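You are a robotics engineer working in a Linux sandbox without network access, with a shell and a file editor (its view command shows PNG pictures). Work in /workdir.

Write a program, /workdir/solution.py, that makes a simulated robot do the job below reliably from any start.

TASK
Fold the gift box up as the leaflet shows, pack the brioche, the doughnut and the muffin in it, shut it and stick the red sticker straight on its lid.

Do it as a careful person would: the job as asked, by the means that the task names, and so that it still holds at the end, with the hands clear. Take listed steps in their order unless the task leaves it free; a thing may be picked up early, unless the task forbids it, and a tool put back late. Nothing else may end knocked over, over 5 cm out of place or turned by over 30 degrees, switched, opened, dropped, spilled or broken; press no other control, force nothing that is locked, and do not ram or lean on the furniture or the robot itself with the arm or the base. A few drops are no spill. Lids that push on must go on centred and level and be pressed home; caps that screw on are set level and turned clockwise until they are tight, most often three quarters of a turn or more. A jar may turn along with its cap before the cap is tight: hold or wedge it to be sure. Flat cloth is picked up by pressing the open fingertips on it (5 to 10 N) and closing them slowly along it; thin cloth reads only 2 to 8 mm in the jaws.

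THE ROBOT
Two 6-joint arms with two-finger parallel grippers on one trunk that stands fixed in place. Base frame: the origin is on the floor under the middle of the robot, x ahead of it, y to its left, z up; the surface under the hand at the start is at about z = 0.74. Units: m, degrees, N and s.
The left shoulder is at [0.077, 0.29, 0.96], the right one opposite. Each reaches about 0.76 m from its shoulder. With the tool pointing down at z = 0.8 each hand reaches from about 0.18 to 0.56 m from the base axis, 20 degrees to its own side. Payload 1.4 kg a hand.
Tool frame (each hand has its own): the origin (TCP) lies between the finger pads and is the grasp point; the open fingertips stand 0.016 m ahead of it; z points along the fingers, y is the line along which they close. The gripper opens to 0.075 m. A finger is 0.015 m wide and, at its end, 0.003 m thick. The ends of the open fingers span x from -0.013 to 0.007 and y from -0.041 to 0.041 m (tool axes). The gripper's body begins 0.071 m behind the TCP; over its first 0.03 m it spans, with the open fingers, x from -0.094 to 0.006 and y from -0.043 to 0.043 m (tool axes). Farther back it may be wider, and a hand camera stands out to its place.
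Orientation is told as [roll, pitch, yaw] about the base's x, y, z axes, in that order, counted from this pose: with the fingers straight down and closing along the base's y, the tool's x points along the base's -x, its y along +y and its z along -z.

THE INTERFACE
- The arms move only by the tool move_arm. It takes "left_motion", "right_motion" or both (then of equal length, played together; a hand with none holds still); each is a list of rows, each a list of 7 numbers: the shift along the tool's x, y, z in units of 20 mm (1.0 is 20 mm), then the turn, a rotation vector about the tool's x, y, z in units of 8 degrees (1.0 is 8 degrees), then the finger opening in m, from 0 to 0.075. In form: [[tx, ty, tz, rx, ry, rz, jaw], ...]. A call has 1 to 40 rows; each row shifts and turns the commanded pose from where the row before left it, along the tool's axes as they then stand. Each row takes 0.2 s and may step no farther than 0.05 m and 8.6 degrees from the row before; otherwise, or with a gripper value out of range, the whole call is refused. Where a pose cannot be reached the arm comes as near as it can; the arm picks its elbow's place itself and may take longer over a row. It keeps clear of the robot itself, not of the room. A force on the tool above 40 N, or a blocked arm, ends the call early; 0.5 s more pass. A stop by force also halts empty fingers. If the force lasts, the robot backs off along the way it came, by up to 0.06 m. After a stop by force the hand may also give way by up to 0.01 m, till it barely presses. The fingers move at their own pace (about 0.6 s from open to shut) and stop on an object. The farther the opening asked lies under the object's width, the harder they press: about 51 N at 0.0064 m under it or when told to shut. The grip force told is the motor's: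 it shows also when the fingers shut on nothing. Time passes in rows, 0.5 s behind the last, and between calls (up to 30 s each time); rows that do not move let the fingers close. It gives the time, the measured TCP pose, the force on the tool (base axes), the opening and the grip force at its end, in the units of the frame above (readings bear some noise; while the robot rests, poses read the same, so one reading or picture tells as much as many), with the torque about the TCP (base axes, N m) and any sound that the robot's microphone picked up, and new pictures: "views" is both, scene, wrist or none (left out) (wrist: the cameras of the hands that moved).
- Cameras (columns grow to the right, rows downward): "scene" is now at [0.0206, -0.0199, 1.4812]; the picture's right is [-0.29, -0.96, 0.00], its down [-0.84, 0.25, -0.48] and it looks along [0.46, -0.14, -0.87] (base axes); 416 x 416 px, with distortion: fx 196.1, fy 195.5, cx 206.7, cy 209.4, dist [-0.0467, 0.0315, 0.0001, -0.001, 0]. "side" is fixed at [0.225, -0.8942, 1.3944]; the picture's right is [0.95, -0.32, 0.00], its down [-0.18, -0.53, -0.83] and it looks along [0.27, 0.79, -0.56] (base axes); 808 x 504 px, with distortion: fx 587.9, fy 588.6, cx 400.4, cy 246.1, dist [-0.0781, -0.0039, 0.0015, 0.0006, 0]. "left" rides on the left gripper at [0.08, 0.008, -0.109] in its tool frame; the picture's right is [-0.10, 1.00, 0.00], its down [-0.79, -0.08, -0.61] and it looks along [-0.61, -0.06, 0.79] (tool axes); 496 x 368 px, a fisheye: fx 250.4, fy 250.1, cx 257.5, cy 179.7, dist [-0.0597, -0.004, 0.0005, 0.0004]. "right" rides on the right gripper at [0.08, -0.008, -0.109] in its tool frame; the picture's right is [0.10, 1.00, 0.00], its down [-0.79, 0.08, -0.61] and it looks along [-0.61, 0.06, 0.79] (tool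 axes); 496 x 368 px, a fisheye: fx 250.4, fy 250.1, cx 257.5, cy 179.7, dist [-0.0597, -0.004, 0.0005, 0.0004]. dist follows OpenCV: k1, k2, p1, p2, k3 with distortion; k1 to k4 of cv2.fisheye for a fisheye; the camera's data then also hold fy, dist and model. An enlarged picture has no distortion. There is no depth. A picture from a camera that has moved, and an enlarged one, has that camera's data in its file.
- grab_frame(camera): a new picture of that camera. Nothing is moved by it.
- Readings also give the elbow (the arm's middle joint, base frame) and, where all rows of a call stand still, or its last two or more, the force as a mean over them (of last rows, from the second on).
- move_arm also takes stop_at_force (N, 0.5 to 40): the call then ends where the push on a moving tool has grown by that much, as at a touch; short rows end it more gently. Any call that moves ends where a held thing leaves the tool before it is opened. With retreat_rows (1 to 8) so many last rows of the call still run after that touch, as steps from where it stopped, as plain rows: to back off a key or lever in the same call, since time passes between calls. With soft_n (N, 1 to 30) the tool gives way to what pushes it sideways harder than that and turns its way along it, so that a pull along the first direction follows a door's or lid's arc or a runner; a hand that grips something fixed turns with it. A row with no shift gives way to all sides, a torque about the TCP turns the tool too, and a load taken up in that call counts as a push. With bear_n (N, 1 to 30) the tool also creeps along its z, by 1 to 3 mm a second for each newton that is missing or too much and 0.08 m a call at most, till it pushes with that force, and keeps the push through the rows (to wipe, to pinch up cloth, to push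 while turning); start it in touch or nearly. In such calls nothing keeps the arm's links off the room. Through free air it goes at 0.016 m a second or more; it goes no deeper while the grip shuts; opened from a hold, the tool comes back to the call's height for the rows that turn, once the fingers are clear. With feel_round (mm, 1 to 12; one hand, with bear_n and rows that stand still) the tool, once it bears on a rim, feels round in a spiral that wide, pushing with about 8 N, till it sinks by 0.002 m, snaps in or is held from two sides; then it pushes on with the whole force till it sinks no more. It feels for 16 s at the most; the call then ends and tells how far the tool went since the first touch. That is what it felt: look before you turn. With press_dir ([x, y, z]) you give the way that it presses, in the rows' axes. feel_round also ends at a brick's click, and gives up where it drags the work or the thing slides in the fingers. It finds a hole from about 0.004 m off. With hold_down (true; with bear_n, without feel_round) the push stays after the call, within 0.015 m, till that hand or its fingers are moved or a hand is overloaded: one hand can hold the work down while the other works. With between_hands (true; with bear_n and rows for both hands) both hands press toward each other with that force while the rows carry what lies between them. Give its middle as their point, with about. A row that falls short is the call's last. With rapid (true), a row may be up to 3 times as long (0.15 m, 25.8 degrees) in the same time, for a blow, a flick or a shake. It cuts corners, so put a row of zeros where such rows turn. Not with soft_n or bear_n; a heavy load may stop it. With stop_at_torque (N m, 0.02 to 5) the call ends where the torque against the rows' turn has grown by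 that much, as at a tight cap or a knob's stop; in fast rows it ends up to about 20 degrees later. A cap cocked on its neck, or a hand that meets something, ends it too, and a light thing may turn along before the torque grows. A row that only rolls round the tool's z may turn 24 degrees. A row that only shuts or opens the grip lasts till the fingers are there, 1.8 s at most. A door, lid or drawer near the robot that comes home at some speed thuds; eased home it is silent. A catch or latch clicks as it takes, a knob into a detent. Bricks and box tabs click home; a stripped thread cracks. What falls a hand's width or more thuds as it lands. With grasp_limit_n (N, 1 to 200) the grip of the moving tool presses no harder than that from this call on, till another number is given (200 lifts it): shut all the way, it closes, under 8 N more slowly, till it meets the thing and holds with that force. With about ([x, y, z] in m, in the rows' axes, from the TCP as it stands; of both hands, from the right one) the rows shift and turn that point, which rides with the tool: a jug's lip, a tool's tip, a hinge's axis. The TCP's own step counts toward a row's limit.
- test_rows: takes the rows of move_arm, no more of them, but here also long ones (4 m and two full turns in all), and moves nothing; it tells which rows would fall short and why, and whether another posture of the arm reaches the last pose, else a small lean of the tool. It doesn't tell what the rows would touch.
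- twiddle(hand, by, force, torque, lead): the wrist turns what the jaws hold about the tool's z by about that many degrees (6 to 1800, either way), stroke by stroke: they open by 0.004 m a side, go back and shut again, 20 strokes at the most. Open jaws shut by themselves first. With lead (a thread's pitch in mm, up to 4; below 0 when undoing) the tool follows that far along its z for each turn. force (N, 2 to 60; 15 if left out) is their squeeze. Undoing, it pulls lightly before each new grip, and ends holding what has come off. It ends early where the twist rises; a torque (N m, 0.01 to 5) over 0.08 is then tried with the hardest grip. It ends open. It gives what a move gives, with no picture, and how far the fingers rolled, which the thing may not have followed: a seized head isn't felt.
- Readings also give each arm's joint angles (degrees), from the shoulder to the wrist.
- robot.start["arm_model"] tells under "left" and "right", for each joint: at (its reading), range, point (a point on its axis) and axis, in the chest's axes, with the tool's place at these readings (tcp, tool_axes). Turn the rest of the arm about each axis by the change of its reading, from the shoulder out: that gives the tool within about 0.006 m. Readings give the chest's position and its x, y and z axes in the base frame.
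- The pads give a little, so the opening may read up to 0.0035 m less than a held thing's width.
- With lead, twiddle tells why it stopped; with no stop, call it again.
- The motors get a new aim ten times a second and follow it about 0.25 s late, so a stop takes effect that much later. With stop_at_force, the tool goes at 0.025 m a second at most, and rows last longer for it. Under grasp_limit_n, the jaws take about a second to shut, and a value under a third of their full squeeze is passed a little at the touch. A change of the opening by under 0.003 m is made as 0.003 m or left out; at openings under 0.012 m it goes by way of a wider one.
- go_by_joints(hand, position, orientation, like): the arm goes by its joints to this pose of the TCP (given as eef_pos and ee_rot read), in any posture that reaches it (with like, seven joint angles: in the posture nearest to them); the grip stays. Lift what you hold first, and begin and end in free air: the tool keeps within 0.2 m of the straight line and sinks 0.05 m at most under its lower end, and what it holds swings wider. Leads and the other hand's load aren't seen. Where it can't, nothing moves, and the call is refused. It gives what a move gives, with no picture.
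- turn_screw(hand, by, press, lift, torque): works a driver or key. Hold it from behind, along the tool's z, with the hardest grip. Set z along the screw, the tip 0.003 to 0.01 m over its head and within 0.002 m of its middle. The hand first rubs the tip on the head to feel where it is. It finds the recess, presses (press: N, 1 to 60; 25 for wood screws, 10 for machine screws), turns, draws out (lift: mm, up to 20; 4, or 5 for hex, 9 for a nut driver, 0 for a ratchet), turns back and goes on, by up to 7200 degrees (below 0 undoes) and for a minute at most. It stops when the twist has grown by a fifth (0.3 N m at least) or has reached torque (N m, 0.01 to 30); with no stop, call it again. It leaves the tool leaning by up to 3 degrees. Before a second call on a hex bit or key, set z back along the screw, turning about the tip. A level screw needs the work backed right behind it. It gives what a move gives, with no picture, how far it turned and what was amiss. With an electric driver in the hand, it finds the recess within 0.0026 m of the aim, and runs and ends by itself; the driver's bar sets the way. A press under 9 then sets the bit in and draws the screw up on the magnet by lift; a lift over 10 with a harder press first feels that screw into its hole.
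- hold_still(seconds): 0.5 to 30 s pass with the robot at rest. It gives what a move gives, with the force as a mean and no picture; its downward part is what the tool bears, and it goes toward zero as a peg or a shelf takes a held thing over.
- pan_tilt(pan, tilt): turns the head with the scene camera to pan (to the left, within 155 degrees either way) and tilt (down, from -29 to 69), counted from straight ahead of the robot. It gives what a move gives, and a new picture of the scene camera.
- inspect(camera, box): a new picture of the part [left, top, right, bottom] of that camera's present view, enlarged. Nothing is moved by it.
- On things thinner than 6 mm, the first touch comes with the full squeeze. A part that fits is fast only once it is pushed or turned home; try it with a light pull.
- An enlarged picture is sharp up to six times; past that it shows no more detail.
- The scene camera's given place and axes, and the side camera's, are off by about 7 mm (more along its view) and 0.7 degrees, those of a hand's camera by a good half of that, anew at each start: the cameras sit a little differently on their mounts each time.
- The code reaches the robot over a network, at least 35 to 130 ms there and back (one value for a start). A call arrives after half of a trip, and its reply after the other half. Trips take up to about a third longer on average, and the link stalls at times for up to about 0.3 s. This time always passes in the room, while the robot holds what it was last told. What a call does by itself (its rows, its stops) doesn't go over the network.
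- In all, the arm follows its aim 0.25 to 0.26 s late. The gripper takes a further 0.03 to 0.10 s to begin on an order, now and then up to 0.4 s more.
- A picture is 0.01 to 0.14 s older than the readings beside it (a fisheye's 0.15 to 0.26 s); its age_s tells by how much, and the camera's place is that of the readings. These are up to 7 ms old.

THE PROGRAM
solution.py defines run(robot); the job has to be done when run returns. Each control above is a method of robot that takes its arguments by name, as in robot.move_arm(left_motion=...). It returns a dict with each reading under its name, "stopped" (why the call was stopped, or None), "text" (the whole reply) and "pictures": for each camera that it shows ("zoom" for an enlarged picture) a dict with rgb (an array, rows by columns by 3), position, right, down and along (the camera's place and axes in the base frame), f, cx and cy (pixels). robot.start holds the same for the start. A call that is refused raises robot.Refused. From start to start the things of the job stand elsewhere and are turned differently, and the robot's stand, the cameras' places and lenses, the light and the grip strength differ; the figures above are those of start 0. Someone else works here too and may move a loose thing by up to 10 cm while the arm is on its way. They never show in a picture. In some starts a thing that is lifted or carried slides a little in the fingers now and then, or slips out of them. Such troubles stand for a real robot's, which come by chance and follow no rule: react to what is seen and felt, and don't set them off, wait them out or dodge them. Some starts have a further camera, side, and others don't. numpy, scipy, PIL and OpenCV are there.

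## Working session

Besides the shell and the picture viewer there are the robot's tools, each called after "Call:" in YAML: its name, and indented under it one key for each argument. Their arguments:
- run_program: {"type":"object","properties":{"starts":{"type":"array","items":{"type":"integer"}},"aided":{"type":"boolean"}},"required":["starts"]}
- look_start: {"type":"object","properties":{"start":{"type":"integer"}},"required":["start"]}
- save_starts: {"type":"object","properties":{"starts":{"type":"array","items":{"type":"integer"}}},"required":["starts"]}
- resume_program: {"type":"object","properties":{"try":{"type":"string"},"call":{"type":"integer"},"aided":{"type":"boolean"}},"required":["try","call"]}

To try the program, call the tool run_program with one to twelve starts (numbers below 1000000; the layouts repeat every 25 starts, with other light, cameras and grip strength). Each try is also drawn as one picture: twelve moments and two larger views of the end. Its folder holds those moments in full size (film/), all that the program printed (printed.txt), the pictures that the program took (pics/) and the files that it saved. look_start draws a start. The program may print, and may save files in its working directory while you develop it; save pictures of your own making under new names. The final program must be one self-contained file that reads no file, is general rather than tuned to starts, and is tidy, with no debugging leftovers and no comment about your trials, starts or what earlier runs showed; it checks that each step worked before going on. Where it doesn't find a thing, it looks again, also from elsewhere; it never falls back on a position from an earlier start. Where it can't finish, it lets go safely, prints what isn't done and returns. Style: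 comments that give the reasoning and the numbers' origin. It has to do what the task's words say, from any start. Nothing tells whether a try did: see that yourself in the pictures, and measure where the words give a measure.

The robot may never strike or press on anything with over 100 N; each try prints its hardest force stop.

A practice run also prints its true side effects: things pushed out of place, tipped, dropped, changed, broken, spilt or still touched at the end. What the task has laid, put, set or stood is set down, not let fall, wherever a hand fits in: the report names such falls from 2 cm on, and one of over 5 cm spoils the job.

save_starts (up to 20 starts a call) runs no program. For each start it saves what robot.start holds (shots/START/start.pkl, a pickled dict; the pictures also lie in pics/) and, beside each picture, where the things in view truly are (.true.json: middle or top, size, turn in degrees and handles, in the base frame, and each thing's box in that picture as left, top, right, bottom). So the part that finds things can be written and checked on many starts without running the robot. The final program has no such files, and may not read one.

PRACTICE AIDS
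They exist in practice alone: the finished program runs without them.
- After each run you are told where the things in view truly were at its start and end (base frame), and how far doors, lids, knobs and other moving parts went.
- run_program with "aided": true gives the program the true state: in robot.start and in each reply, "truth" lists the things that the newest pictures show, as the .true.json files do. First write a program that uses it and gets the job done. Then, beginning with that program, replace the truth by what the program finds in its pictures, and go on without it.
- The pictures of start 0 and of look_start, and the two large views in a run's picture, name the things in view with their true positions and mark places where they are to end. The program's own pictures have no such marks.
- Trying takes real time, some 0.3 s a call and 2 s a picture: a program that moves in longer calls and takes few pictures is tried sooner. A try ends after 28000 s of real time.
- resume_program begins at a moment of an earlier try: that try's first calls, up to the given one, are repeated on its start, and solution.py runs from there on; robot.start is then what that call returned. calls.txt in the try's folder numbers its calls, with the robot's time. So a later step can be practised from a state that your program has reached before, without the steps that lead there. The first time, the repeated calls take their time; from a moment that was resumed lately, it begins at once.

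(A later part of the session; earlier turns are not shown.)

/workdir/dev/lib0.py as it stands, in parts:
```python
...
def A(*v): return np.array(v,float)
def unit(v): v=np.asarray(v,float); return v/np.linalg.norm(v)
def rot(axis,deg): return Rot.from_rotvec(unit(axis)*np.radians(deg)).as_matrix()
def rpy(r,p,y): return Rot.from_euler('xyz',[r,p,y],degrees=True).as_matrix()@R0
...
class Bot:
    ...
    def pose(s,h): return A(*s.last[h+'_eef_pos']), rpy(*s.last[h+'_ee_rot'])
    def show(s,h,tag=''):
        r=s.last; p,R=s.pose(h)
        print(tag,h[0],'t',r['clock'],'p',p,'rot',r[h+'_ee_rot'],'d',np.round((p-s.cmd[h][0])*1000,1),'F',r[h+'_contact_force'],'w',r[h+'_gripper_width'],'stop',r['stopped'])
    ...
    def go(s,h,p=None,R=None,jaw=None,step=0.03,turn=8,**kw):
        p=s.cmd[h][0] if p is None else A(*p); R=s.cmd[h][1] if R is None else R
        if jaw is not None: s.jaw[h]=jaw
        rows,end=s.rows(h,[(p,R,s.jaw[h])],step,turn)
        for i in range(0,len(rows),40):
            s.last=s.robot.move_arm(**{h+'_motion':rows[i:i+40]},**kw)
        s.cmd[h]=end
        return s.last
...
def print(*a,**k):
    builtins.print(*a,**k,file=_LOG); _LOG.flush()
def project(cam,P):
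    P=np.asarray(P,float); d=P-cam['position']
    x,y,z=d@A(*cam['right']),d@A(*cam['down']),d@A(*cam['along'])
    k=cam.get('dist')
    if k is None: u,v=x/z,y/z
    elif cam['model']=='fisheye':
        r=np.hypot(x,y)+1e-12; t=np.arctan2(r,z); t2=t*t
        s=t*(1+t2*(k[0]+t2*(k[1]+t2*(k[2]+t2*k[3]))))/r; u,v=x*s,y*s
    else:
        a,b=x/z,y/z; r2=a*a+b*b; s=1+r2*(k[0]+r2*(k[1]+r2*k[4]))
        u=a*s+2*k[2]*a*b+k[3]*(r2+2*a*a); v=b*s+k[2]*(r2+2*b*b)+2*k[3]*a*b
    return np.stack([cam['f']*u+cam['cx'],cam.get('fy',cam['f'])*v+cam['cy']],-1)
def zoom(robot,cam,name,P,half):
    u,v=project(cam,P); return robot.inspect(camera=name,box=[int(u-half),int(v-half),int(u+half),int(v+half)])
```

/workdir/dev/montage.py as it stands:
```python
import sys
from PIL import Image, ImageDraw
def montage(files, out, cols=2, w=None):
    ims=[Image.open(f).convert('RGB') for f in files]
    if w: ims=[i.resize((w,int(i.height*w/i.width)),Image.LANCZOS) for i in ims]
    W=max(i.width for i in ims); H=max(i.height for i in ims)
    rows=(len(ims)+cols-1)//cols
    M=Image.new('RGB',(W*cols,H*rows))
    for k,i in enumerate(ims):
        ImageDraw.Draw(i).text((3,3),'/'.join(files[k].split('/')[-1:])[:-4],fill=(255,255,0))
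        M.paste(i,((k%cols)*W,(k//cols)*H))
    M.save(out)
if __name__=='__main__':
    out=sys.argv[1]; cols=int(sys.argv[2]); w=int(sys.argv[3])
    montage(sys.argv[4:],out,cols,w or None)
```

Call:
run_program:
  starts: [16]
  aided: true

```text
start 16: the program ran to its end; ended at 17 s after 24 calls; force stops 0; side effects: none; picture: runs/005_start16/film.png
truly, at the start (base frame, m): gift box middle [0.356, 0.003, 0.741], turned -102.0 degrees; brioche middle [0.345, 0.345, 0.757]; gift box inside top [0.36, 0.003, 0.742], turned -102.0 degrees; doughnut middle [0.436, 0.346, 0.758]; muffin middle [0.525, 0.342, 0.758]; red sticker middle [0.307, -0.347, 0.815], turned -66.0 degrees; label feeder middle [0.351, -0.328, 0.777], turned -66.0 degrees; cocoa bun packet middle [0.405, -0.59, 0.819], turned -90.0 degrees; gift box left inner wall middle [0.397, 0.203, 0.741], turned to 0.0 degrees (shut 90.0, open 0.0); gift box left wall top middle [0.391, 0.174, 0.741], turned to 0.0 degrees (shut 90.0, open 0.0); gift box left front ear middle [0.307, 0.153, 0.741], turned to -0.0 degrees (shut 90.0, open 0.0); gift box left outer wall middle [0.385, 0.144, 0.741], turned to 0.0 degrees (shut 90.0, open 0.0); green label clip middle [0.31, -0.645, 0.777], turned -90.0 degrees; gift box right inner wall middle [0.314, -0.196, 0.741], turned to 0.0 degrees (shut 90.0, open 0.0); sugared bun packet middle [0.495, -0.59, 0.819], turned -85.0 degrees; gift box right wall top middle [0.32, -0.167, 0.741], turned to 0.0 degrees (shut 90.0, open 0.0)
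truly, at the end (base frame, m): gift box middle [0.356, 0.003, 0.741], turned -102.0 degrees; brioche middle [0.345, 0.345, 0.757]; gift box inside top [0.36, 0.003, 0.742], turned -102.0 degrees; doughnut middle [0.436, 0.346, 0.758]; muffin middle [0.525, 0.342, 0.758]; red sticker middle [0.307, -0.347, 0.815], turned -66.0 degrees; label feeder middle [0.351, -0.328, 0.777], turned -66.0 degrees; gift box right inner wall middle [0.314, -0.196, 0.741], turned to 0.0 degrees (shut 90.0, open 0.0); gift box right wall top middle [0.32, -0.167, 0.741], turned to 0.0 degrees (shut 90.0, open 0.0); gift box right outer wall middle [0.326, -0.137, 0.741], turned to 0.0 degrees (shut 90.0, open 0.0); gift box right back ear middle [0.405, -0.146, 0.741], turned to 0.0 degrees (shut 90.0, open 0.0); gift box right front ear middle [0.251, -0.114, 0.741], turned to -0.0 degrees (shut 90.0, open 0.0); gift box right lid wing middle [0.486, -0.155, 0.741], turned to 0.0 degrees (shut 90.0, open 0.0); gift box back wall middle [0.434, -0.013, 0.741], turned to -0.0 degrees (shut 90.0, open 0.0); gift box front wall middle [0.278, 0.02, 0.741], turned to 0.0 degrees (shut 90.0, open 0.0); gift box left inner wall middle [0.397, 0.203, 0.741], turned to 0.0 degrees (shut 90.0, open 0.0)
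truly, parts that move: gift box left inner wall turns from 90 (shut) to 0 (open) degrees: 0 at the start, 0 to 0 on the way, 0 at the end; gift box left wall top turns from 90 (shut) to 0 (open) degrees: 0 at the start, 0 to 0 on the way, 0 at the end; gift box left front ear turns from 90 (shut) to 0 (open) degrees: -0 at the start, -0 to -0 on the way, -0 at the end; gift box left outer wall turns from 90 (shut) to 0 (open) degrees: 0 at the start, 0 to 0 on the way, 0 at the end; gift box right inner wall turns from 90 (shut) to 0 (open) degrees: 0 at the start, 0 to 0 on the way, 0 at the end; gift box right wall top turns from 90 (shut) to 0 (open) degrees: 0 at the start, 0 to 0 on the way, 0 at the end; gift box right outer wall turns from 90 (shut) to 0 (open) degrees: 0 at the start, 0 to 0 on the way, 0 at the end; gift box right back ear turns from 90 (shut) to 0 (open) degrees: 0 at the start, 0 to 0 on the way, 0 at the end
```

```bash
cd /workdir; d=$(ls -d runs/* | tail -1); cat $d/log.txt | cut -c1-220; ls $d/pics | grep png | tr '\n' ' '; python3 dev/montage.py dev/m.png 3 0 $(ls $d/pics/*zoom.png | tail -6)
```

```text
{'name': 'gift box', 'centre': [0.356, 0.003, 0.741], 'size': [0.231, 0.104, 0.002], 'yaw': -102.0, 'tilt': 0, 'foot_top_z': [0.74, 0.742]}
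y r t 8.0 p [ 0.3405 -0.2053  1.0037] rot [34.8, -17.5, 11.7] d [  10.5 -105.3  -96.3] F [0.3, -0.3, -0.1] w 0.0 stop None
[0.4, 3.5, 0.0, 101.0, 66.1, 52.5, -13.6]
y r t 10.2 p [ 0.3403 -0.2059  1.0025] rot [34.6, -17.3, 11.8] d [  10.3 -105.9  -97.5] F [-1.6, -1.1, -0.2] w 0.0402 stop None
x r t 14.7 p [ 0.3409 -0.2057  1.0009] rot [19.9, 32.8, -67.1] d [  10.9 -105.7  -99.1] F [-0.7, -0.3, 0.1] w 0.0 stop None
[-8.2, 1.6, 0.0, 111.7, 64.7, 52.3, 65.5]
x r t 16.9 p [ 0.3408 -0.2057  1.001 ] rot [19.9, 32.8, -67.1] d [  10.8 -105.7  -99. ] F [0.4, -0.2, -1.1] w 0.0402 stop None
000_left.png 000_right.png 000_scene.png 000_side.png 003_scene.png 004_zoom.png 005_zoom.png 006_zoom.png 007_zoom.png 008_zoom.png 009_zoom.png 010_zoom.png 013_zoom.png 014_zoom.png 018_zoom.png 022_zoom.png 023_zoom.png 026_zoom.png 
```

View /workdir/dev/m.png

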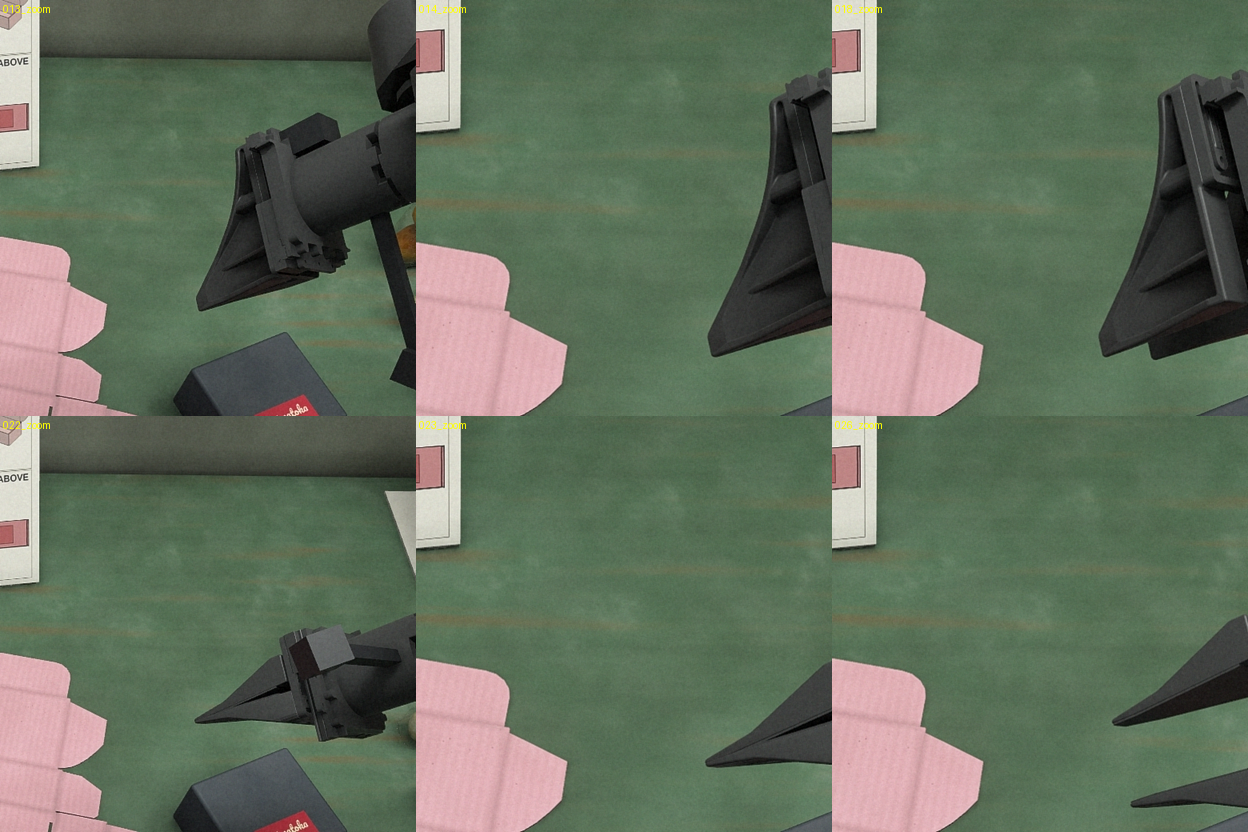

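```bash
cd /workdir; cat > dev/u.py <<'E'
import json,glob,numpy as np,cv2
from PIL import Image
from scipy.spatial.transform import Rotation as Rot
np.set_printoptions(precision=4, suppress=True, linewidth=160)
def load(f):
    f=f.replace('.png','').replace('.json','')
    c=json.load(open(f+'.json')); c={k:(np.array(v) if isinstance(v,list) else v) for k,v in c.items()}
    c['rgb']=np.array(Image.open(f+'.png').convert('RGB')); return c
def project(cam,P):
    P=np.asarray(P,float); d=P-cam['position']
    x,y,z=d@cam['right'],d@cam['down'],d@cam['along']
    k=cam.get('dist')
    if k is None: u,v=x/z,y/z
    elif cam['model']=='fisheye':
        r=np.hypot(x,y)+1e-12; t=np.arctan2(r,z); t2=t*t
        s=t*(1+t2*(k[0]+t2*(k[1]+t2*(k[2]+t2*k[3]))))/r; u,v=x*s,y*s
    else:
        a,b=x/z,y/z; r2=a*a+b*b; s=1+r2*(k[0]+r2*(k[1]+r2*k[4]))
        u=a*s+2*k[2]*a*b+k[3]*(r2+2*a*a); v=b*s+k[2]*(r2+2*b*b)+2*k[3]*a*b
    return np.stack([cam['f']*u+cam['cx'],cam.get('fy',cam['f'])*v+cam['cy']],-1)
def warp(cam,O,ex,ey,W,H):
    j,i=np.meshgrid(np.arange(W),np.arange(H))
    uv=project(cam,O+j[...,None]*ex+i[...,None]*ey).astype(np.float32)
    ok=(uv[...,0]>1)&(uv[...,1]>1)&(uv[...,0]<cam['rgb'].shape[1]-2)&(uv[...,1]<cam['rgb'].shape[0]-2)
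    return cv2.remap(cam['rgb'],uv[...,0],uv[...,1],cv2.INTER_CUBIC),ok
E
python3 - <<'E'
import sys; sys.path.insert(0,'dev')
from u import *
d='runs/005_start16/pics/'
a=np.radians(-102+90-0.0); U=np.array([np.cos(a),np.sin(a),0]); V=np.array([-np.sin(a),np.cos(a),0])
C=np.array([0.356,0.003,0.7415]); s=0.00033333
W,H=1500,1260
O=C+0.29*U+0.25*V
acc=np.zeros((H,W,3)); n=np.zeros((H,W,1))
for k in range(5,11):
    c=load(d+f'{k:03d}_zoom'); im,ok=warp(c,O,-V*s,-U*s,W,H); w=cv2.distanceTransform(ok.astype(np.uint8),cv2.DIST_L2,3)[...,None].clip(0,50); acc+=im*w; n+=w
im=(acc/np.maximum(n,1e-6)).astype(np.uint8)
Image.fromarray(im).save('dev/blank_rect.png')
E
```

```text
(no output)
```

View /workdir/dev/blank_rect.png

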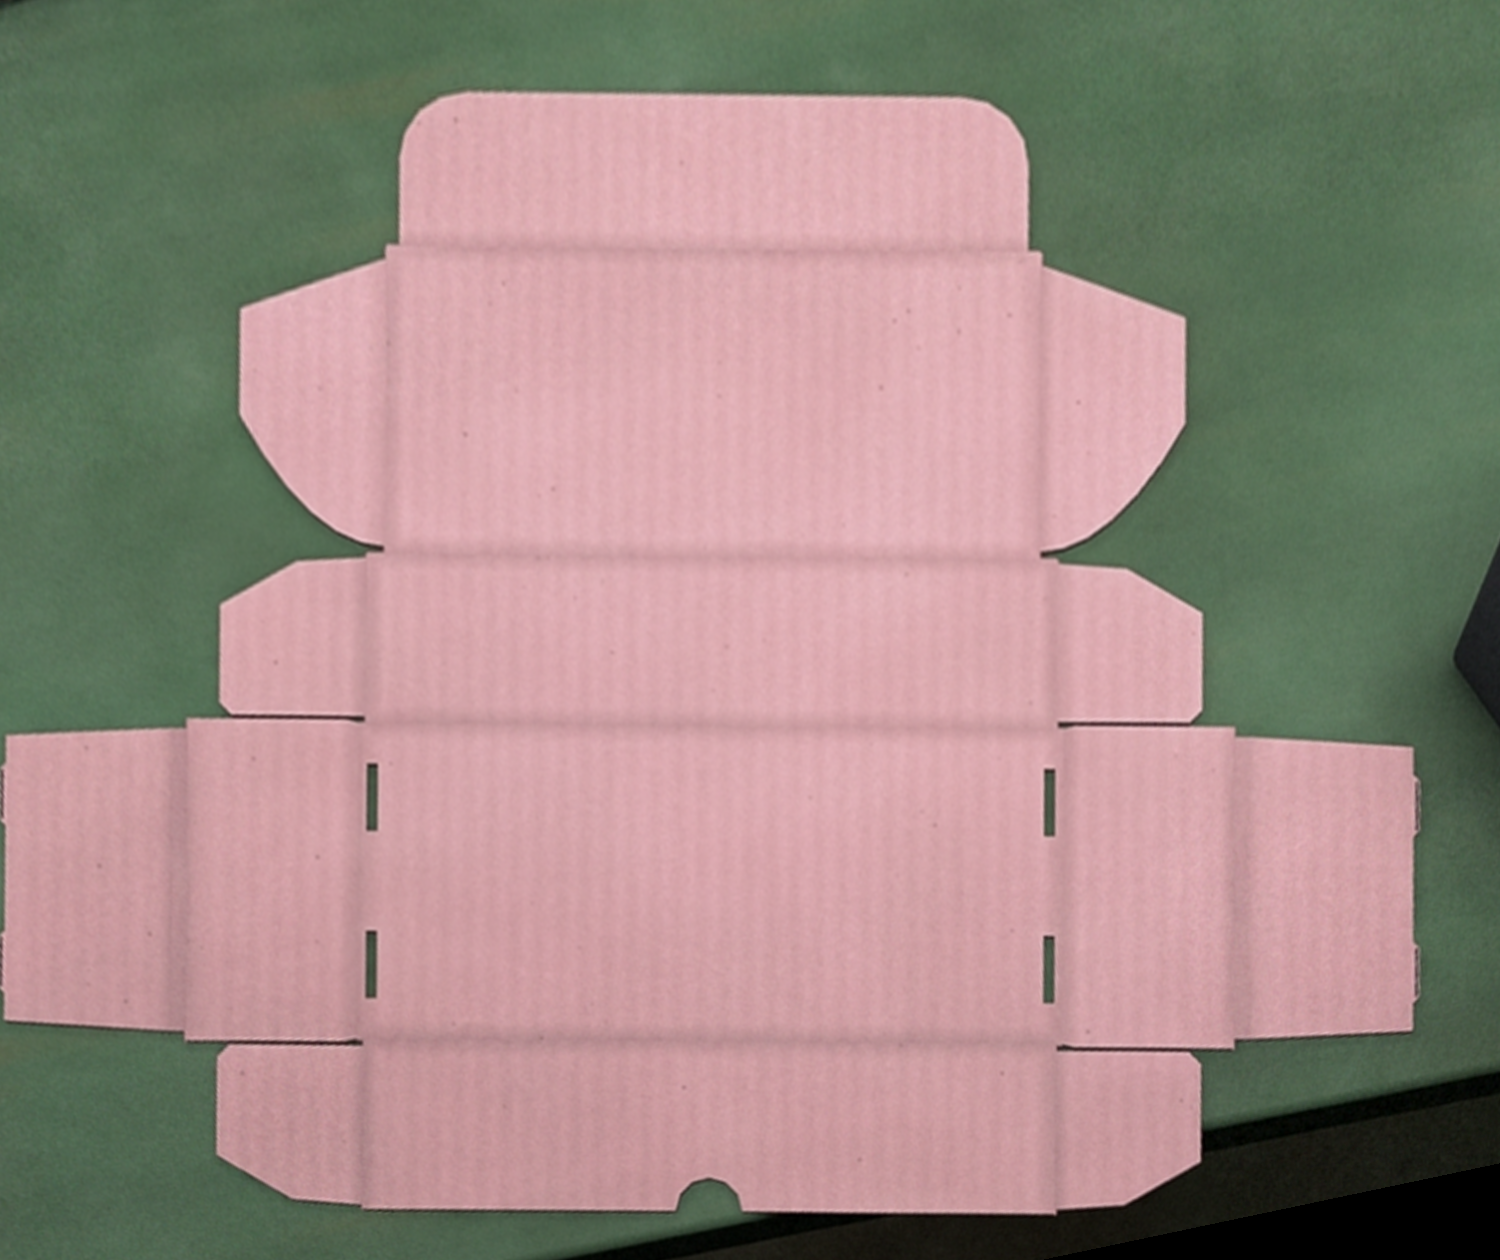

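```bash
cd /workdir; python3 - <<'E'
import json,glob,collections
import numpy as np
np.set_printoptions(precision=1, suppress=True)
D=collections.defaultdict(list)
for s in range(25):
    T={}
    for f in glob.glob(f'shots/{s}/pics/*.true.json'):
        for t in json.load(open(f))['things']: T[t['name']]=t
    b=T['gift box']; C=np.array(b['centre']); C[2]=0.74
    # refine yaw from left inner wall
    t=T.get('gift box left inner wall') 
    if t: v=np.array(t['centre'])-C; v[2]=0; v/=np.linalg.norm(v); U=np.array([v[1],-v[0],0]); V=v
    else: a=np.radians(b['yaw']+90); U=np.array([np.cos(a),np.sin(a),0]); V=np.array([-U[1],U[0],0])
    M=np.stack([U,V,[0,0,1]])
    for n,t in T.items():
        if 'pivot' in t:
            D[n].append(np.r_[M@(t['pivot']-C),M@(t['centre']-C)]*1000)
for n in sorted(D): print(n,len(D[n]),np.mean(D[n],0))
E
python3 - <<'E'
import sys,pickle; sys.path.insert(0,'/workdir/dev')
from u import *
from PIL import ImageDraw
ims=[]
for s in [0,1,2,3,5,9,11,12,15,19,23,24]:
    c=load(f'/workdir/shots/{s}/pics/000_scene') if False else pickle.load(open(f'/workdir/shots/{s}/start.pkl','rb'))['pictures']['side']
    k=0.0025
    im,ok=warp(c,np.array([0.95,0.55,0.74]),np.array([0,-k,0]),np.array([-k,0,0]),480,340)
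    im=Image.fromarray(im); d=ImageDraw.Draw(im); d.text((3,3),str(s),fill=(255,255,0))
    for x in [0.2,0.4,0.6,0.8]: d.line([(0,(0.95-x)/k),(480,(0.95-x)/k)],fill=(255,255,0)); d.text((460,(0.95-x)/k),str(x))
    d.line([(0.55/k,0),(0.55/k,340)],fill=(255,255,0))
    ims.append(im)
M=Image.new('RGB',(480*3,340*4))
for i,m in enumerate(ims): M.paste(m,(i%3*480,i//3*340))
M.save('/workdir/dev/m.png')
E
```

```text
gift box back wall 11 [51.8 -0.1  1.  79.8 -0.3  1. ]
gift box front wall 17 [-52.1   0.    1.  -79.9  -0.    1. ]
gift box left back ear 18 [ 80.5 113.3   1.   78.3 136.1   1. ]
gift box left front ear 23 [-80.5 113.4   1.  -78.3 136.1   1. ]
gift box left inner wall 18 [ -0.1 176.6   1.   -0.  204.1   1. ]
gift box left lid wing 12 [157.9 107.2   1.  160.1 128.1   1. ]
gift box left outer wall 21 [ -0.  115.8   1.   -0.  143.9   1. ]
gift box left wall top 20 [ -0.  172.    1.   -0.1 174.3   1. ]
gift box lid 3 [107.8  -0.3   1.  158.4  -0.2   1. ]
gift box right back ear 5 [  79.9 -113.7    1.    77.8 -136.5    1. ]
gift box right front ear 14 [ -80.6 -113.3    1.   -78.5 -136.1    1. ]
gift box right inner wall 10 [  -0.3 -176.3    1.    -0.4 -204.1    1. ]
gift box right lid wing 6 [ 157.6 -107.9    1.   159.8 -128.5    1. ]
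gift box right outer wall 10 [  -0.2 -115.7    1.    -0.3 -143.8    1. ]
gift box right wall top 9 [  -0.7 -171.7    1.    -0.6 -174.2    1. ]
gift box tuck flap 4 [209.3  -0.5   1.3 234.6  -1.1   1.3]
```

View /workdir/dev/m.png

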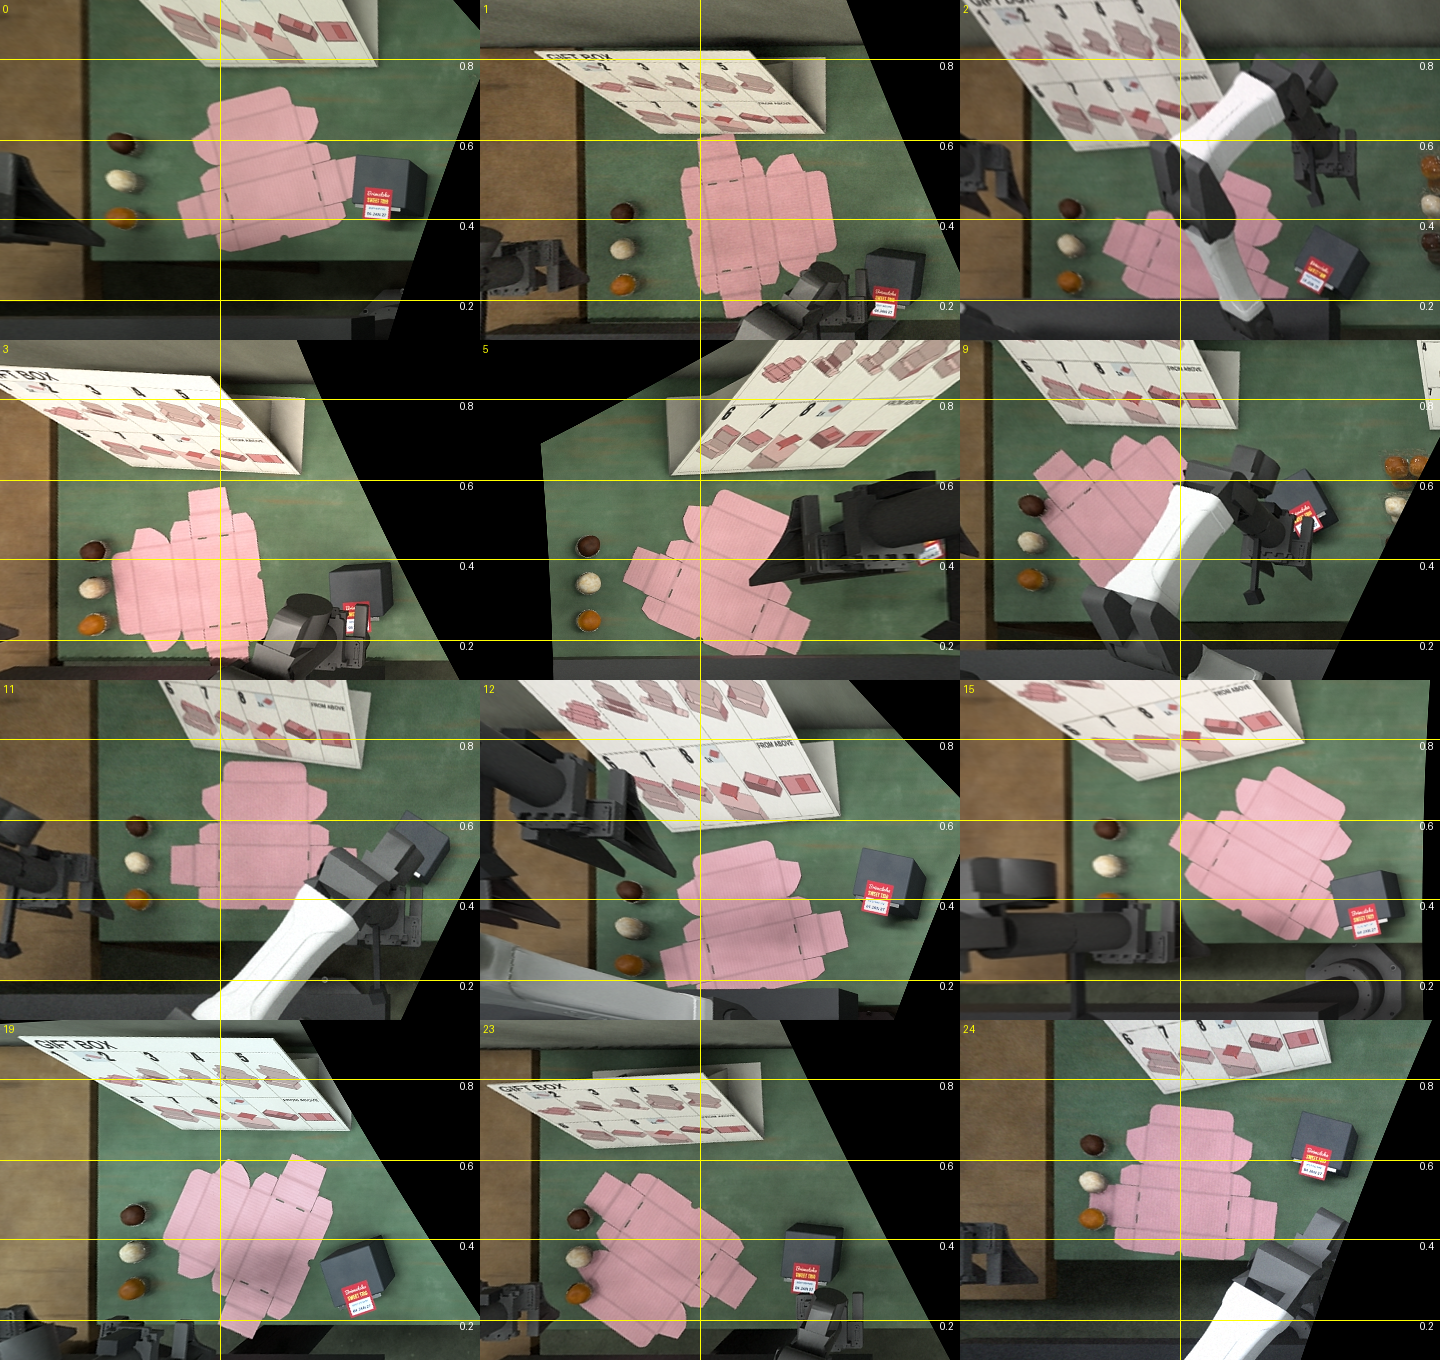

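```bash
cd /workdir; cat >> dev/lib0.py <<'E'
def truth(r,name):
    for t in r.get('truth',[]):
        if t['name']==name: return t
def angles(r):
    o=' '.join(f"{t['name'][9:]}={t['now']}" for t in r['truth'] if 'now' in t and abs(t['now'])>0.6)
    b=truth(r,'gift box')
    return (f"box {b['centre']} {b['yaw']} tilt {b['tilt']} " if b else '')+o
def frame(z,y):
    z=unit(z); y=unit(np.asarray(y,float)-z*np.dot(y,z)); return np.stack([np.cross(y,z),y,z],1)
E
cat > dev/e3.py <<'E'
def run(robot):
    b=Bot(robot)
    r=robot.pan_tilt(pan=0,tilt=64); cam=r['pictures']['scene']
    c=truth(robot.start,'gift box'); C=A(*c['centre']); C[2]=0.74
    B=rot([0,0,1],c['yaw']+90); W=lambda u,v,w: C+B@A(u,v,w)/1000
    side=robot.start['pictures']['side']
    RL=B@rpy(-20,0,0)
    b.go('left',W(0,60,100),RL,jaw=0); b.go('left',W(0,40,25)); b.go('left',W(0,40,0),step=0.01); b.show('left')
    h='right'; 
    R=B@rpy(15,0,0)   # fingers point towards +v
    def tip(p,R,jaw): return p-R@A(0,-jaw/2,0.016)
    b.go(h,tip(W(0,-250,80),R,0.075),R,jaw=0.075); b.show(h)
    b.go(h,tip(W(0,-250,10),R,0.075)); b.go(h,tip(W(0,-250,-5),R,0.075),step=0.005); b.show(h)
    def look(tag):
        r=zoom(robot,side,'side',W(0,-180,30),80); b.show(h,tag); print('   ',angles(r))
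    look('down')
    for v in [-240,-230,-220]:
        b.go(h,tip(W(0,v,-3),R,0.075),step=0.005); look(v)
    for v,w in [(-220,5),(-218,12),(-213,22),(-205,32),(-195,42)]:
        b.go(h,tip(W(0,v,w),R,0.075),step=0.005); look((v,w))
    for v,w in [(-170,45),(-150,45),(-120,45),(-100,45)]:
        b.go(h,tip(W(0,v,w),R,0.075),step=0.01); look((v,w))
    b.go(h,tip(W(0,-200,45),R,0.075),step=0.01); b.go(h,tip(W(0,-250,150),R,0.075));look('away')
    robot.hold_still(seconds=5); look('5s')
    robot.hold_still(seconds=25); look('30s')
E
cat dev/lib0.py dev/e3.py > solution.py
```

```text
(no output)
```

Call:
run_program:
  starts: [22]
  aided: true

```text
start 22: the program ran to its end; ended at 60 s after 39 calls; force stops 0; side effects: gift box is still touched; picture: runs/006_start22/film.png
truly, at the start (base frame, m): gift box middle [0.377, 0.016, 0.741], turned -90.0 degrees; brioche middle [0.395, 0.245, 0.757]; gift box inside top [0.381, 0.016, 0.742], turned -90.0 degrees; doughnut middle [0.486, 0.246, 0.758]; muffin middle [0.575, 0.242, 0.758]; red sticker middle [0.497, -0.392, 0.815], turned -74.0 degrees; gift box left wall top middle [0.376, 0.19, 0.741], turned to 0.0 degrees (shut 90.0, open 0.0); gift box left inner wall middle [0.376, 0.22, 0.741], turned to 0.0 degrees (shut 90.0, open 0.0); gift box left outer wall middle [0.376, 0.16, 0.741], turned to 0.0 degrees (shut 90.0, open 0.0); gift box left front ear middle [0.298, 0.152, 0.741], turned to -0.0 degrees (shut 90.0, open 0.0); gift box left back ear middle [0.454, 0.152, 0.741], turned to 0.0 degrees (shut 90.0, open 0.0); gift box front wall middle [0.297, 0.015, 0.741], turned to -0.0 degrees (shut 90.0, open 0.0); gift box left lid wing middle [0.536, 0.145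, 0.741], turned to 0.0 degrees (shut 90.0, open 0.0); gift box back wall middle [0.457, 0.016, 0.741], turned to -0.0 degrees (shut 90.0, open 0.0); label feeder middle [0.543, -0.379, 0.777], turned -74.0 degrees; cocoa bun packet middle [0.455, -0.69, 0.819], turned -90.0 degrees
truly, at the end (base frame, m): gift box middle [0.377, 0.016, 0.741], turned -90.0 degrees; brioche middle [0.394, 0.241, 0.759]; gift box inside top [0.381, 0.016, 0.742], turned -90.0 degrees; doughnut middle [0.486, 0.246, 0.758]; muffin middle [0.575, 0.242, 0.758]; red sticker middle [0.497, -0.392, 0.815], turned -74.0 degrees; gift box back wall middle [0.457, 0.016, 0.741], turned to 0.0 degrees (shut 90.0, open 0.0); gift box front wall middle [0.297, 0.015, 0.741], turned to 0.0 degrees (shut 90.0, open 0.0); gift box left outer wall middle [0.376, 0.16, 0.741], turned to 0.8 degrees (shut 90.0, open 0.0); gift box left back ear middle [0.455, 0.152, 0.741], turned to 0.0 degrees (shut 90.0, open 0.0); gift box left front ear middle [0.298, 0.151, 0.741], turned to 0.0 degrees (shut 90.0, open 0.0); gift box left wall top middle [0.376, 0.19, 0.742], turned to -0.7 degrees (shut 90.0, open 0.0); gift box lid middle [0.536, 0.016, 0.741], turned to -0.0 degrees (shut 90.0, open 0.0); gift box left inner wall middle [0.376, 0.22, 0.741], turned to -0.9 degrees (shut 90.0, open 0.0); gift box right inner wall middle [0.378, -0.188, 0.741], turned to 0.3 degrees (shut 90.0, open 0.0); gift box right wall top middle [0.378, -0.159, 0.741], turned to 0.1 degrees (shut 90.0, open 0.0)
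truly, parts that move: gift box left wall top turns from 90 (shut) to 0 (open) degrees: 0 at the start, -0.7 to 0 on the way, -0.7 at the end; gift box left inner wall turns from 90 (shut) to 0 (open) degrees: 0 at the start, -0.9 to 0 on the way, -0.9 at the end; gift box left outer wall turns from 90 (shut) to 0 (open) degrees: 0 at the start, 0 to 0.8 on the way, 0.8 at the end; gift box left front ear turns from 90 (shut) to 0 (open) degrees: -0 at the start, -0 to -0 on the way, 0 at the end; gift box left back ear turns from 90 (shut) to 0 (open) degrees: 0 at the start, 0 to 0 on the way, 0 at the end; gift box front wall turns from 90 (shut) to 0 (open) degrees: -0 at the start, -0 to -0 on the way, 0 at the end; gift box left lid wing turns from 90 (shut) to 0 (open) degrees: 0 at the start, 0 to 0 on the way, 0 at the end; gift box back wall turns from 90 (shut) to 0 (open) degrees: -0 at the start, -0 to -0 on the way, 0 at the end
```

```bash
cd /workdir; d=$(ls -d runs/* | tail -1); cat $d/log.txt | cut -c1-220; python3 dev/montage.py dev/m.png 4 400 $(ls $d/pics/*zoom.png)
```

```text
 l t 5.4 p [0.3786 0.0567 0.7564] rot [-20.4, -0.4, -0.1] d [ 1.6  0.7 16.4] F [-1.0, 2.3, 7.2] w 0.0 stop None
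 r t 8.0 p [ 0.3766 -0.2037  0.8455] rot [14.7, 0.2, 0.2] d [-0.4 -1.8  0.3] F [-1.1, -0.1, 0.1] w 0.075 stop None
 r t 10.3 p [ 0.3784 -0.2026  0.7651] rot [14.7, -0.2, 0.1] d [ 1.4 -0.7  4.9] F [-1.2, -1.3, 3.7] w 0.075 stop None
down r t 10.3 p [ 0.3784 -0.2026  0.7651] rot [14.7, -0.2, 0.1] d [ 1.4 -0.7  4.9] F [-1.2, -1.3, 3.7] w 0.075 stop None
    box [0.377, 0.016, 0.741] -90.0 tilt 0 left outer wall=0.8
-240 r t 11.8 p [ 0.3783 -0.2005  0.7647] rot [13.6, -0.2, 0.1] d [ 1.3 -8.6  2.5] F [-1.1, -2.6, 2.5] w 0.075 stop None
    box [0.377, 0.016, 0.741] -90.0 tilt 0 left outer wall=0.8
-230 r t 12.9 p [ 0.3772 -0.1878  0.7652] rot [13.6, -0.1, 0.1] d [ 0.2 -5.9  3. ] F [1.4, -1.1, 1.6] w 0.075 stop None
    box [0.377, 0.016, 0.741] -90.0 tilt 0 left outer wall=0.8
-220 r t 14.0 p [ 0.3754 -0.1805  0.7643] rot [12.9, 0.0, 0.0] d [-1.6 -8.6  2.1] F [-1.1, -2.0, 4.1] w 0.075 stop None
    box [0.377, 0.016, 0.741] -90.0 tilt 0 left outer wall=0.8
(-220, 5) r t 15.1 p [ 0.3756 -0.1806  0.7669] rot [12.9, 0.3, 0.0] d [-1.4 -8.7 -3.3] F [0.1, -1.7, 0.2] w 0.075 stop None
    box [0.377, 0.016, 0.741] -90.0 tilt 0 right outer wall=1.0 left outer wall=0.8
(-218, 12) r t 16.2 p [ 0.3758 -0.1802  0.7714] rot [12.8, 0.4, 0.0] d [ -1.2 -10.3  -5.8] F [-0.4, -1.1, -0.9] w 0.075 stop None
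    box [0.377, 0.016, 0.741] -90.0 tilt 0 right inner wall=0.9 right wall top=1.1 right outer wall=2.2 left outer wall=0.8
(-213, 22) r t 17.5 p [ 0.376  -0.1783  0.7817] rot [12.5, 0.3, 0.0] d [ -1.  -13.4  -5.5] F [0.6, -3.6, -0.1] w 0.075 stop None
    box [0.377, 0.016, 0.741] -90.0 tilt 0 right inner wall=6.3 right wall top=6.4 right outer wall=2.4 left outer wall=0.8
(-205, 32) r t 18.8 p [ 0.3763 -0.1613  0.7927] rot [13.9, 0.1, 0.0] d [-0.7 -4.4 -4.5] F [-1.1, -0.6, 0.1] w 0.075 stop None
    box [0.377, 0.016, 0.741] -90.0 tilt 0 left outer wall=0.8
(-195, 42) r t 20.1 p [ 0.3756 -0.1518  0.8031] rot [14.1, 0.2, 0.0] d [-1.4 -4.9 -4.1] F [-0.1, -0.3, -0.1] w 0.075 stop None
    box [0.377, 0.016, 0.741] -90.0 tilt 0 left outer wall=0.8
(-170, 45) r t 21.4 p [ 0.3784 -0.124   0.8109] rot [14.7, -0.5, 0.0] d [ 1.4 -2.1  0.7] F [-0.7, -1.5, 0.5] w 0.075 stop None
    box [0.377, 0.016, 0.741] -90.0 tilt 0 left outer wall=0.8
(-150, 45) r t 22.4 p [ 0.3781 -0.1032  0.8112] rot [15.0, -0.3, 0.0] d [ 1.1 -1.3  1. ] F [-0.6, 0.3, 0.7] w 0.075 stop None
    box [0.377, 0.016, 0.741] -90.0 tilt 0 left outer wall=0.8
(-120, 45) r t 23.7 p [ 0.377  -0.0718  0.8117] rot [15.4, -0.1, 0.1] d [0.  0.1 1.5] F [0.5, 0.0, -0.3] w 0.075 stop None
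    box [0.377, 0.016, 0.741] -90.0 tilt 0 left outer wall=0.8 left wall top=-0.7
(-100, 45) r t 24.7 p [ 0.3774 -0.0516  0.8115] rot [15.4, 0.0, 0.1] d [0.4 0.3 1.3] F [-1.0, 0.3, -1.7] w 0.075 stop None
    box [0.377, 0.016, 0.741] -90.0 tilt 0 left outer wall=0.8 left wall top=-0.7
away r t 28.8 p [ 0.3768 -0.2025  0.9128] rot [14.7, 0.5, 0.0] d [-0.2 -0.6 -2.4] F [-1.8, 0.6, -1.1] w 0.075 stop None
    box [0.377, 0.016, 0.741] -90.0 tilt 0 left outer wall=0.8 left wall top=-0.7 left inner wall=-0.9
5s r t 28.8 p [ 0.3768 -0.2025  0.9128] rot [14.7, 0.5, 0.0] d [-0.2 -0.6 -2.4] F [-1.8, 0.6, -1.1] w 0.075 stop None
    box [0.377, 0.016, 0.741] -90.0 tilt 0 left outer wall=0.8 left wall top=-0.7 left inner wall=-0.9
30s r t 28.8 p [ 0.3768 -0.2025  0.9128] rot [14.7, 0.5, 0.0] d [-0.2 -0.6 -2.4] F [-1.8, 0.6, -1.1] w 0.075 stop None
    box [0.377, 0.016, 0.741] -90.0 tilt 0 left outer wall=0.8 left wall top=-0.7 left inner wall=-0.9
```

View /workdir/dev/m.png

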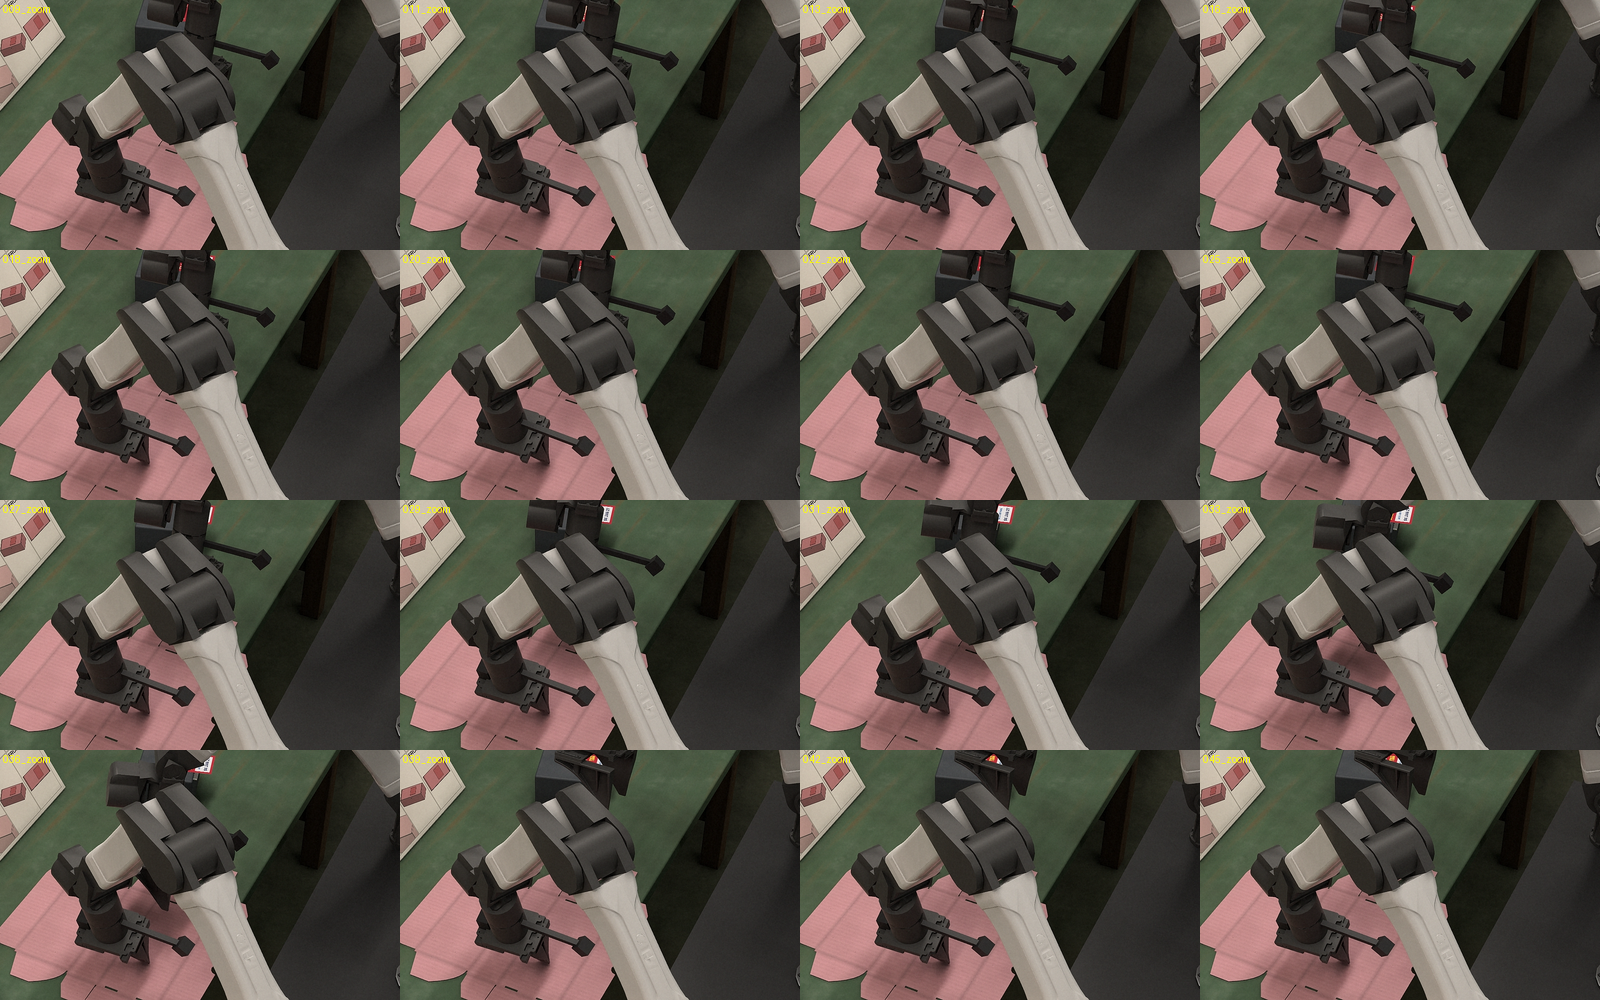

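```bash
cd /workdir; cat > dev/e3.py <<'E'
def run(robot):
    b=Bot(robot)
    r=robot.pan_tilt(pan=0,tilt=64); cam=r['pictures']['scene']
    c=truth(robot.start,'gift box'); C=A(*c['centre']); C[2]=0.74
    B=rot([0,0,1],c['yaw']+90); W=lambda u,v,w: C+B@A(u,v,w)/1000
    RL=B@rpy(-20,0,0)
    b.go('left',W(0,60,100),RL,jaw=0); b.go('left',W(0,40,25)); b.go('left',W(0,40,-5),step=0.01); b.show('left')
    h='right'; 
    def tip(p,R,jaw): return p-R@A(0,-jaw/2,0.016)
    def look(tag,pic=False):
        r=zoom(robot,cam,'scene',W(0,-220,10),25) if pic else b.last
        p,R=b.pose(h); t=B.T@(p+R@A(0,-0.0375,0.016)-C)*1000
        print(tag,np.round(t,1),b.last[h+'_contact_force'],angles(r))
    for tilt in [25,35,45,55,65]:
        R=B@rpy(tilt,0,0)
        print('TILT',tilt)
        b.go(h,tip(W(0,-255,30),R,0.075),R,jaw=0.075)
        b.go(h,tip(W(0,-255,5),R,0.075)); b.go(h,tip(W(0,-250,-4),R,0.075),step=0.005)
        look('down',True)
        for v in [-230,-220,-210]:
            b.go(h,tip(W(0,v,-3),R,0.075),step=0.005); look(v,v==-210)
        for v,w in [(-210,5),(-205,10),(-195,15)]:
            b.go(h,tip(W(0,v,w),R,0.075),step=0.005); look((v,w),w==15)
        b.go(h,tip(W(0,-255,15),R,0.075),step=0.01); look('back')
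E
cat dev/lib0.py dev/e3.py > solution.py
```

```text
(no output)
```

Call:
run_program:
  starts: [21]
  aided: true

```text
start 21: the program ran to its end; ended at 64 s after 69 calls; force stops 0; side effects: none; picture: runs/007_start21/film.png
truly, at the start (base frame, m): gift box middle [0.389, -0.005, 0.741], turned -88.0 degrees; brioche middle [0.395, 0.295, 0.757]; gift box inside top [0.393, -0.005, 0.742], turned -88.0 degrees; doughnut middle [0.486, 0.296, 0.758]; muffin middle [0.575, 0.292, 0.758]; red sticker middle [0.529, -0.349, 0.815], turned -90.0 degrees; gift box left front ear middle [0.306, 0.129, 0.741], turned to -0.0 degrees (shut 90.0, open 0.0); gift box left wall top middle [0.383, 0.169, 0.741], turned to 0.0 degrees (shut 90.0, open 0.0); gift box left inner wall middle [0.383, 0.199, 0.741], turned to 0.0 degrees (shut 90.0, open 0.0); gift box left outer wall middle [0.384, 0.139, 0.741], turned to 0.0 degrees (shut 90.0, open 0.0); gift box left back ear middle [0.463, 0.133, 0.741], turned to 0.0 degrees (shut 90.0, open 0.0); gift box front wall middle [0.309, -0.007, 0.741], turned to -0.0 degrees (shut 90.0, open 0.0); cocoa bun packet middle [0.455, -0.64, 0.819], turned -90.0 degrees; gift box right inner wall middle [0.394, -0.209, 0.741], turned to 0.0 degrees (shut 90.0, open 0.0); green label clip middle [0.36, -0.695, 0.777], turned -90.0 degrees; gift box back wall middle [0.469, -0.003, 0.741], turned to -0.0 degrees (shut 90.0, open 0.0)
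truly, at the end (base frame, m): gift box middle [0.39, -0.002, 0.741], turned -89.0 degrees; brioche middle [0.395, 0.295, 0.757]; gift box inside top [0.394, -0.002, 0.742], turned -89.0 degrees; doughnut middle [0.486, 0.296, 0.758]; muffin middle [0.575, 0.292, 0.758]; red sticker middle [0.529, -0.348, 0.815], turned -91.0 degrees; gift box back wall middle [0.47, 0.0, 0.741], turned to 0.0 degrees (shut 90.0, open 0.0); gift box front wall middle [0.31, -0.004, 0.741], turned to 0.0 degrees (shut 90.0, open 0.0); gift box left outer wall middle [0.386, 0.142, 0.741], turned to 0.0 degrees (shut 90.0, open 0.0); gift box right inner wall middle [0.395, -0.206, 0.741], turned to 0.2 degrees (shut 90.0, open 0.0); gift box left back ear middle [0.464, 0.136, 0.741], turned to 0.0 degrees (shut 90.0, open 0.0); gift box left front ear middle [0.308, 0.132, 0.741], turned to 0.0 degrees (shut 90.0, open 0.0); gift box left wall top middle [0.385, 0.172, 0.741], turned to -0.0 degrees (shut 90.0, open 0.0); gift box right wall top middle [0.394, -0.176, 0.741], turned to 0.1 degrees (shut 90.0, open 0.0); gift box right outer wall middle [0.393, -0.146, 0.741], turned to 0.0 degrees (shut 90.0, open 0.0); gift box left inner wall middle [0.384, 0.202, 0.741], turned to -0.0 degrees (shut 90.0, open 0.0)
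truly, parts that move: gift box left front ear turns from 90 (shut) to 0 (open) degrees: -0 at the start, -0 to -0 on the way, 0 at the end; gift box left wall top turns from 90 (shut) to 0 (open) degrees: 0 at the start, 0 to 0 on the way, -0 at the end; gift box left inner wall turns from 90 (shut) to 0 (open) degrees: 0 at the start, 0 to 0 on the way, -0 at the end; gift box left outer wall turns from 90 (shut) to 0 (open) degrees: 0 at the start, 0 to 0 on the way, 0 at the end; gift box left back ear turns from 90 (shut) to 0 (open) degrees: 0 at the start, 0 to 0 on the way, 0 at the end; gift box front wall turns from 90 (shut) to 0 (open) degrees: -0 at the start, -0 to -0 on the way, 0 at the end; gift box right inner wall turns from 90 (shut) to 0 (open) degrees: 0 at the start, 0 to 7 on the way, 0.2 at the end; gift box back wall turns from 90 (shut) to 0 (open) degrees: -0 at the start, -0 to -0 on the way, 0 at the end
```

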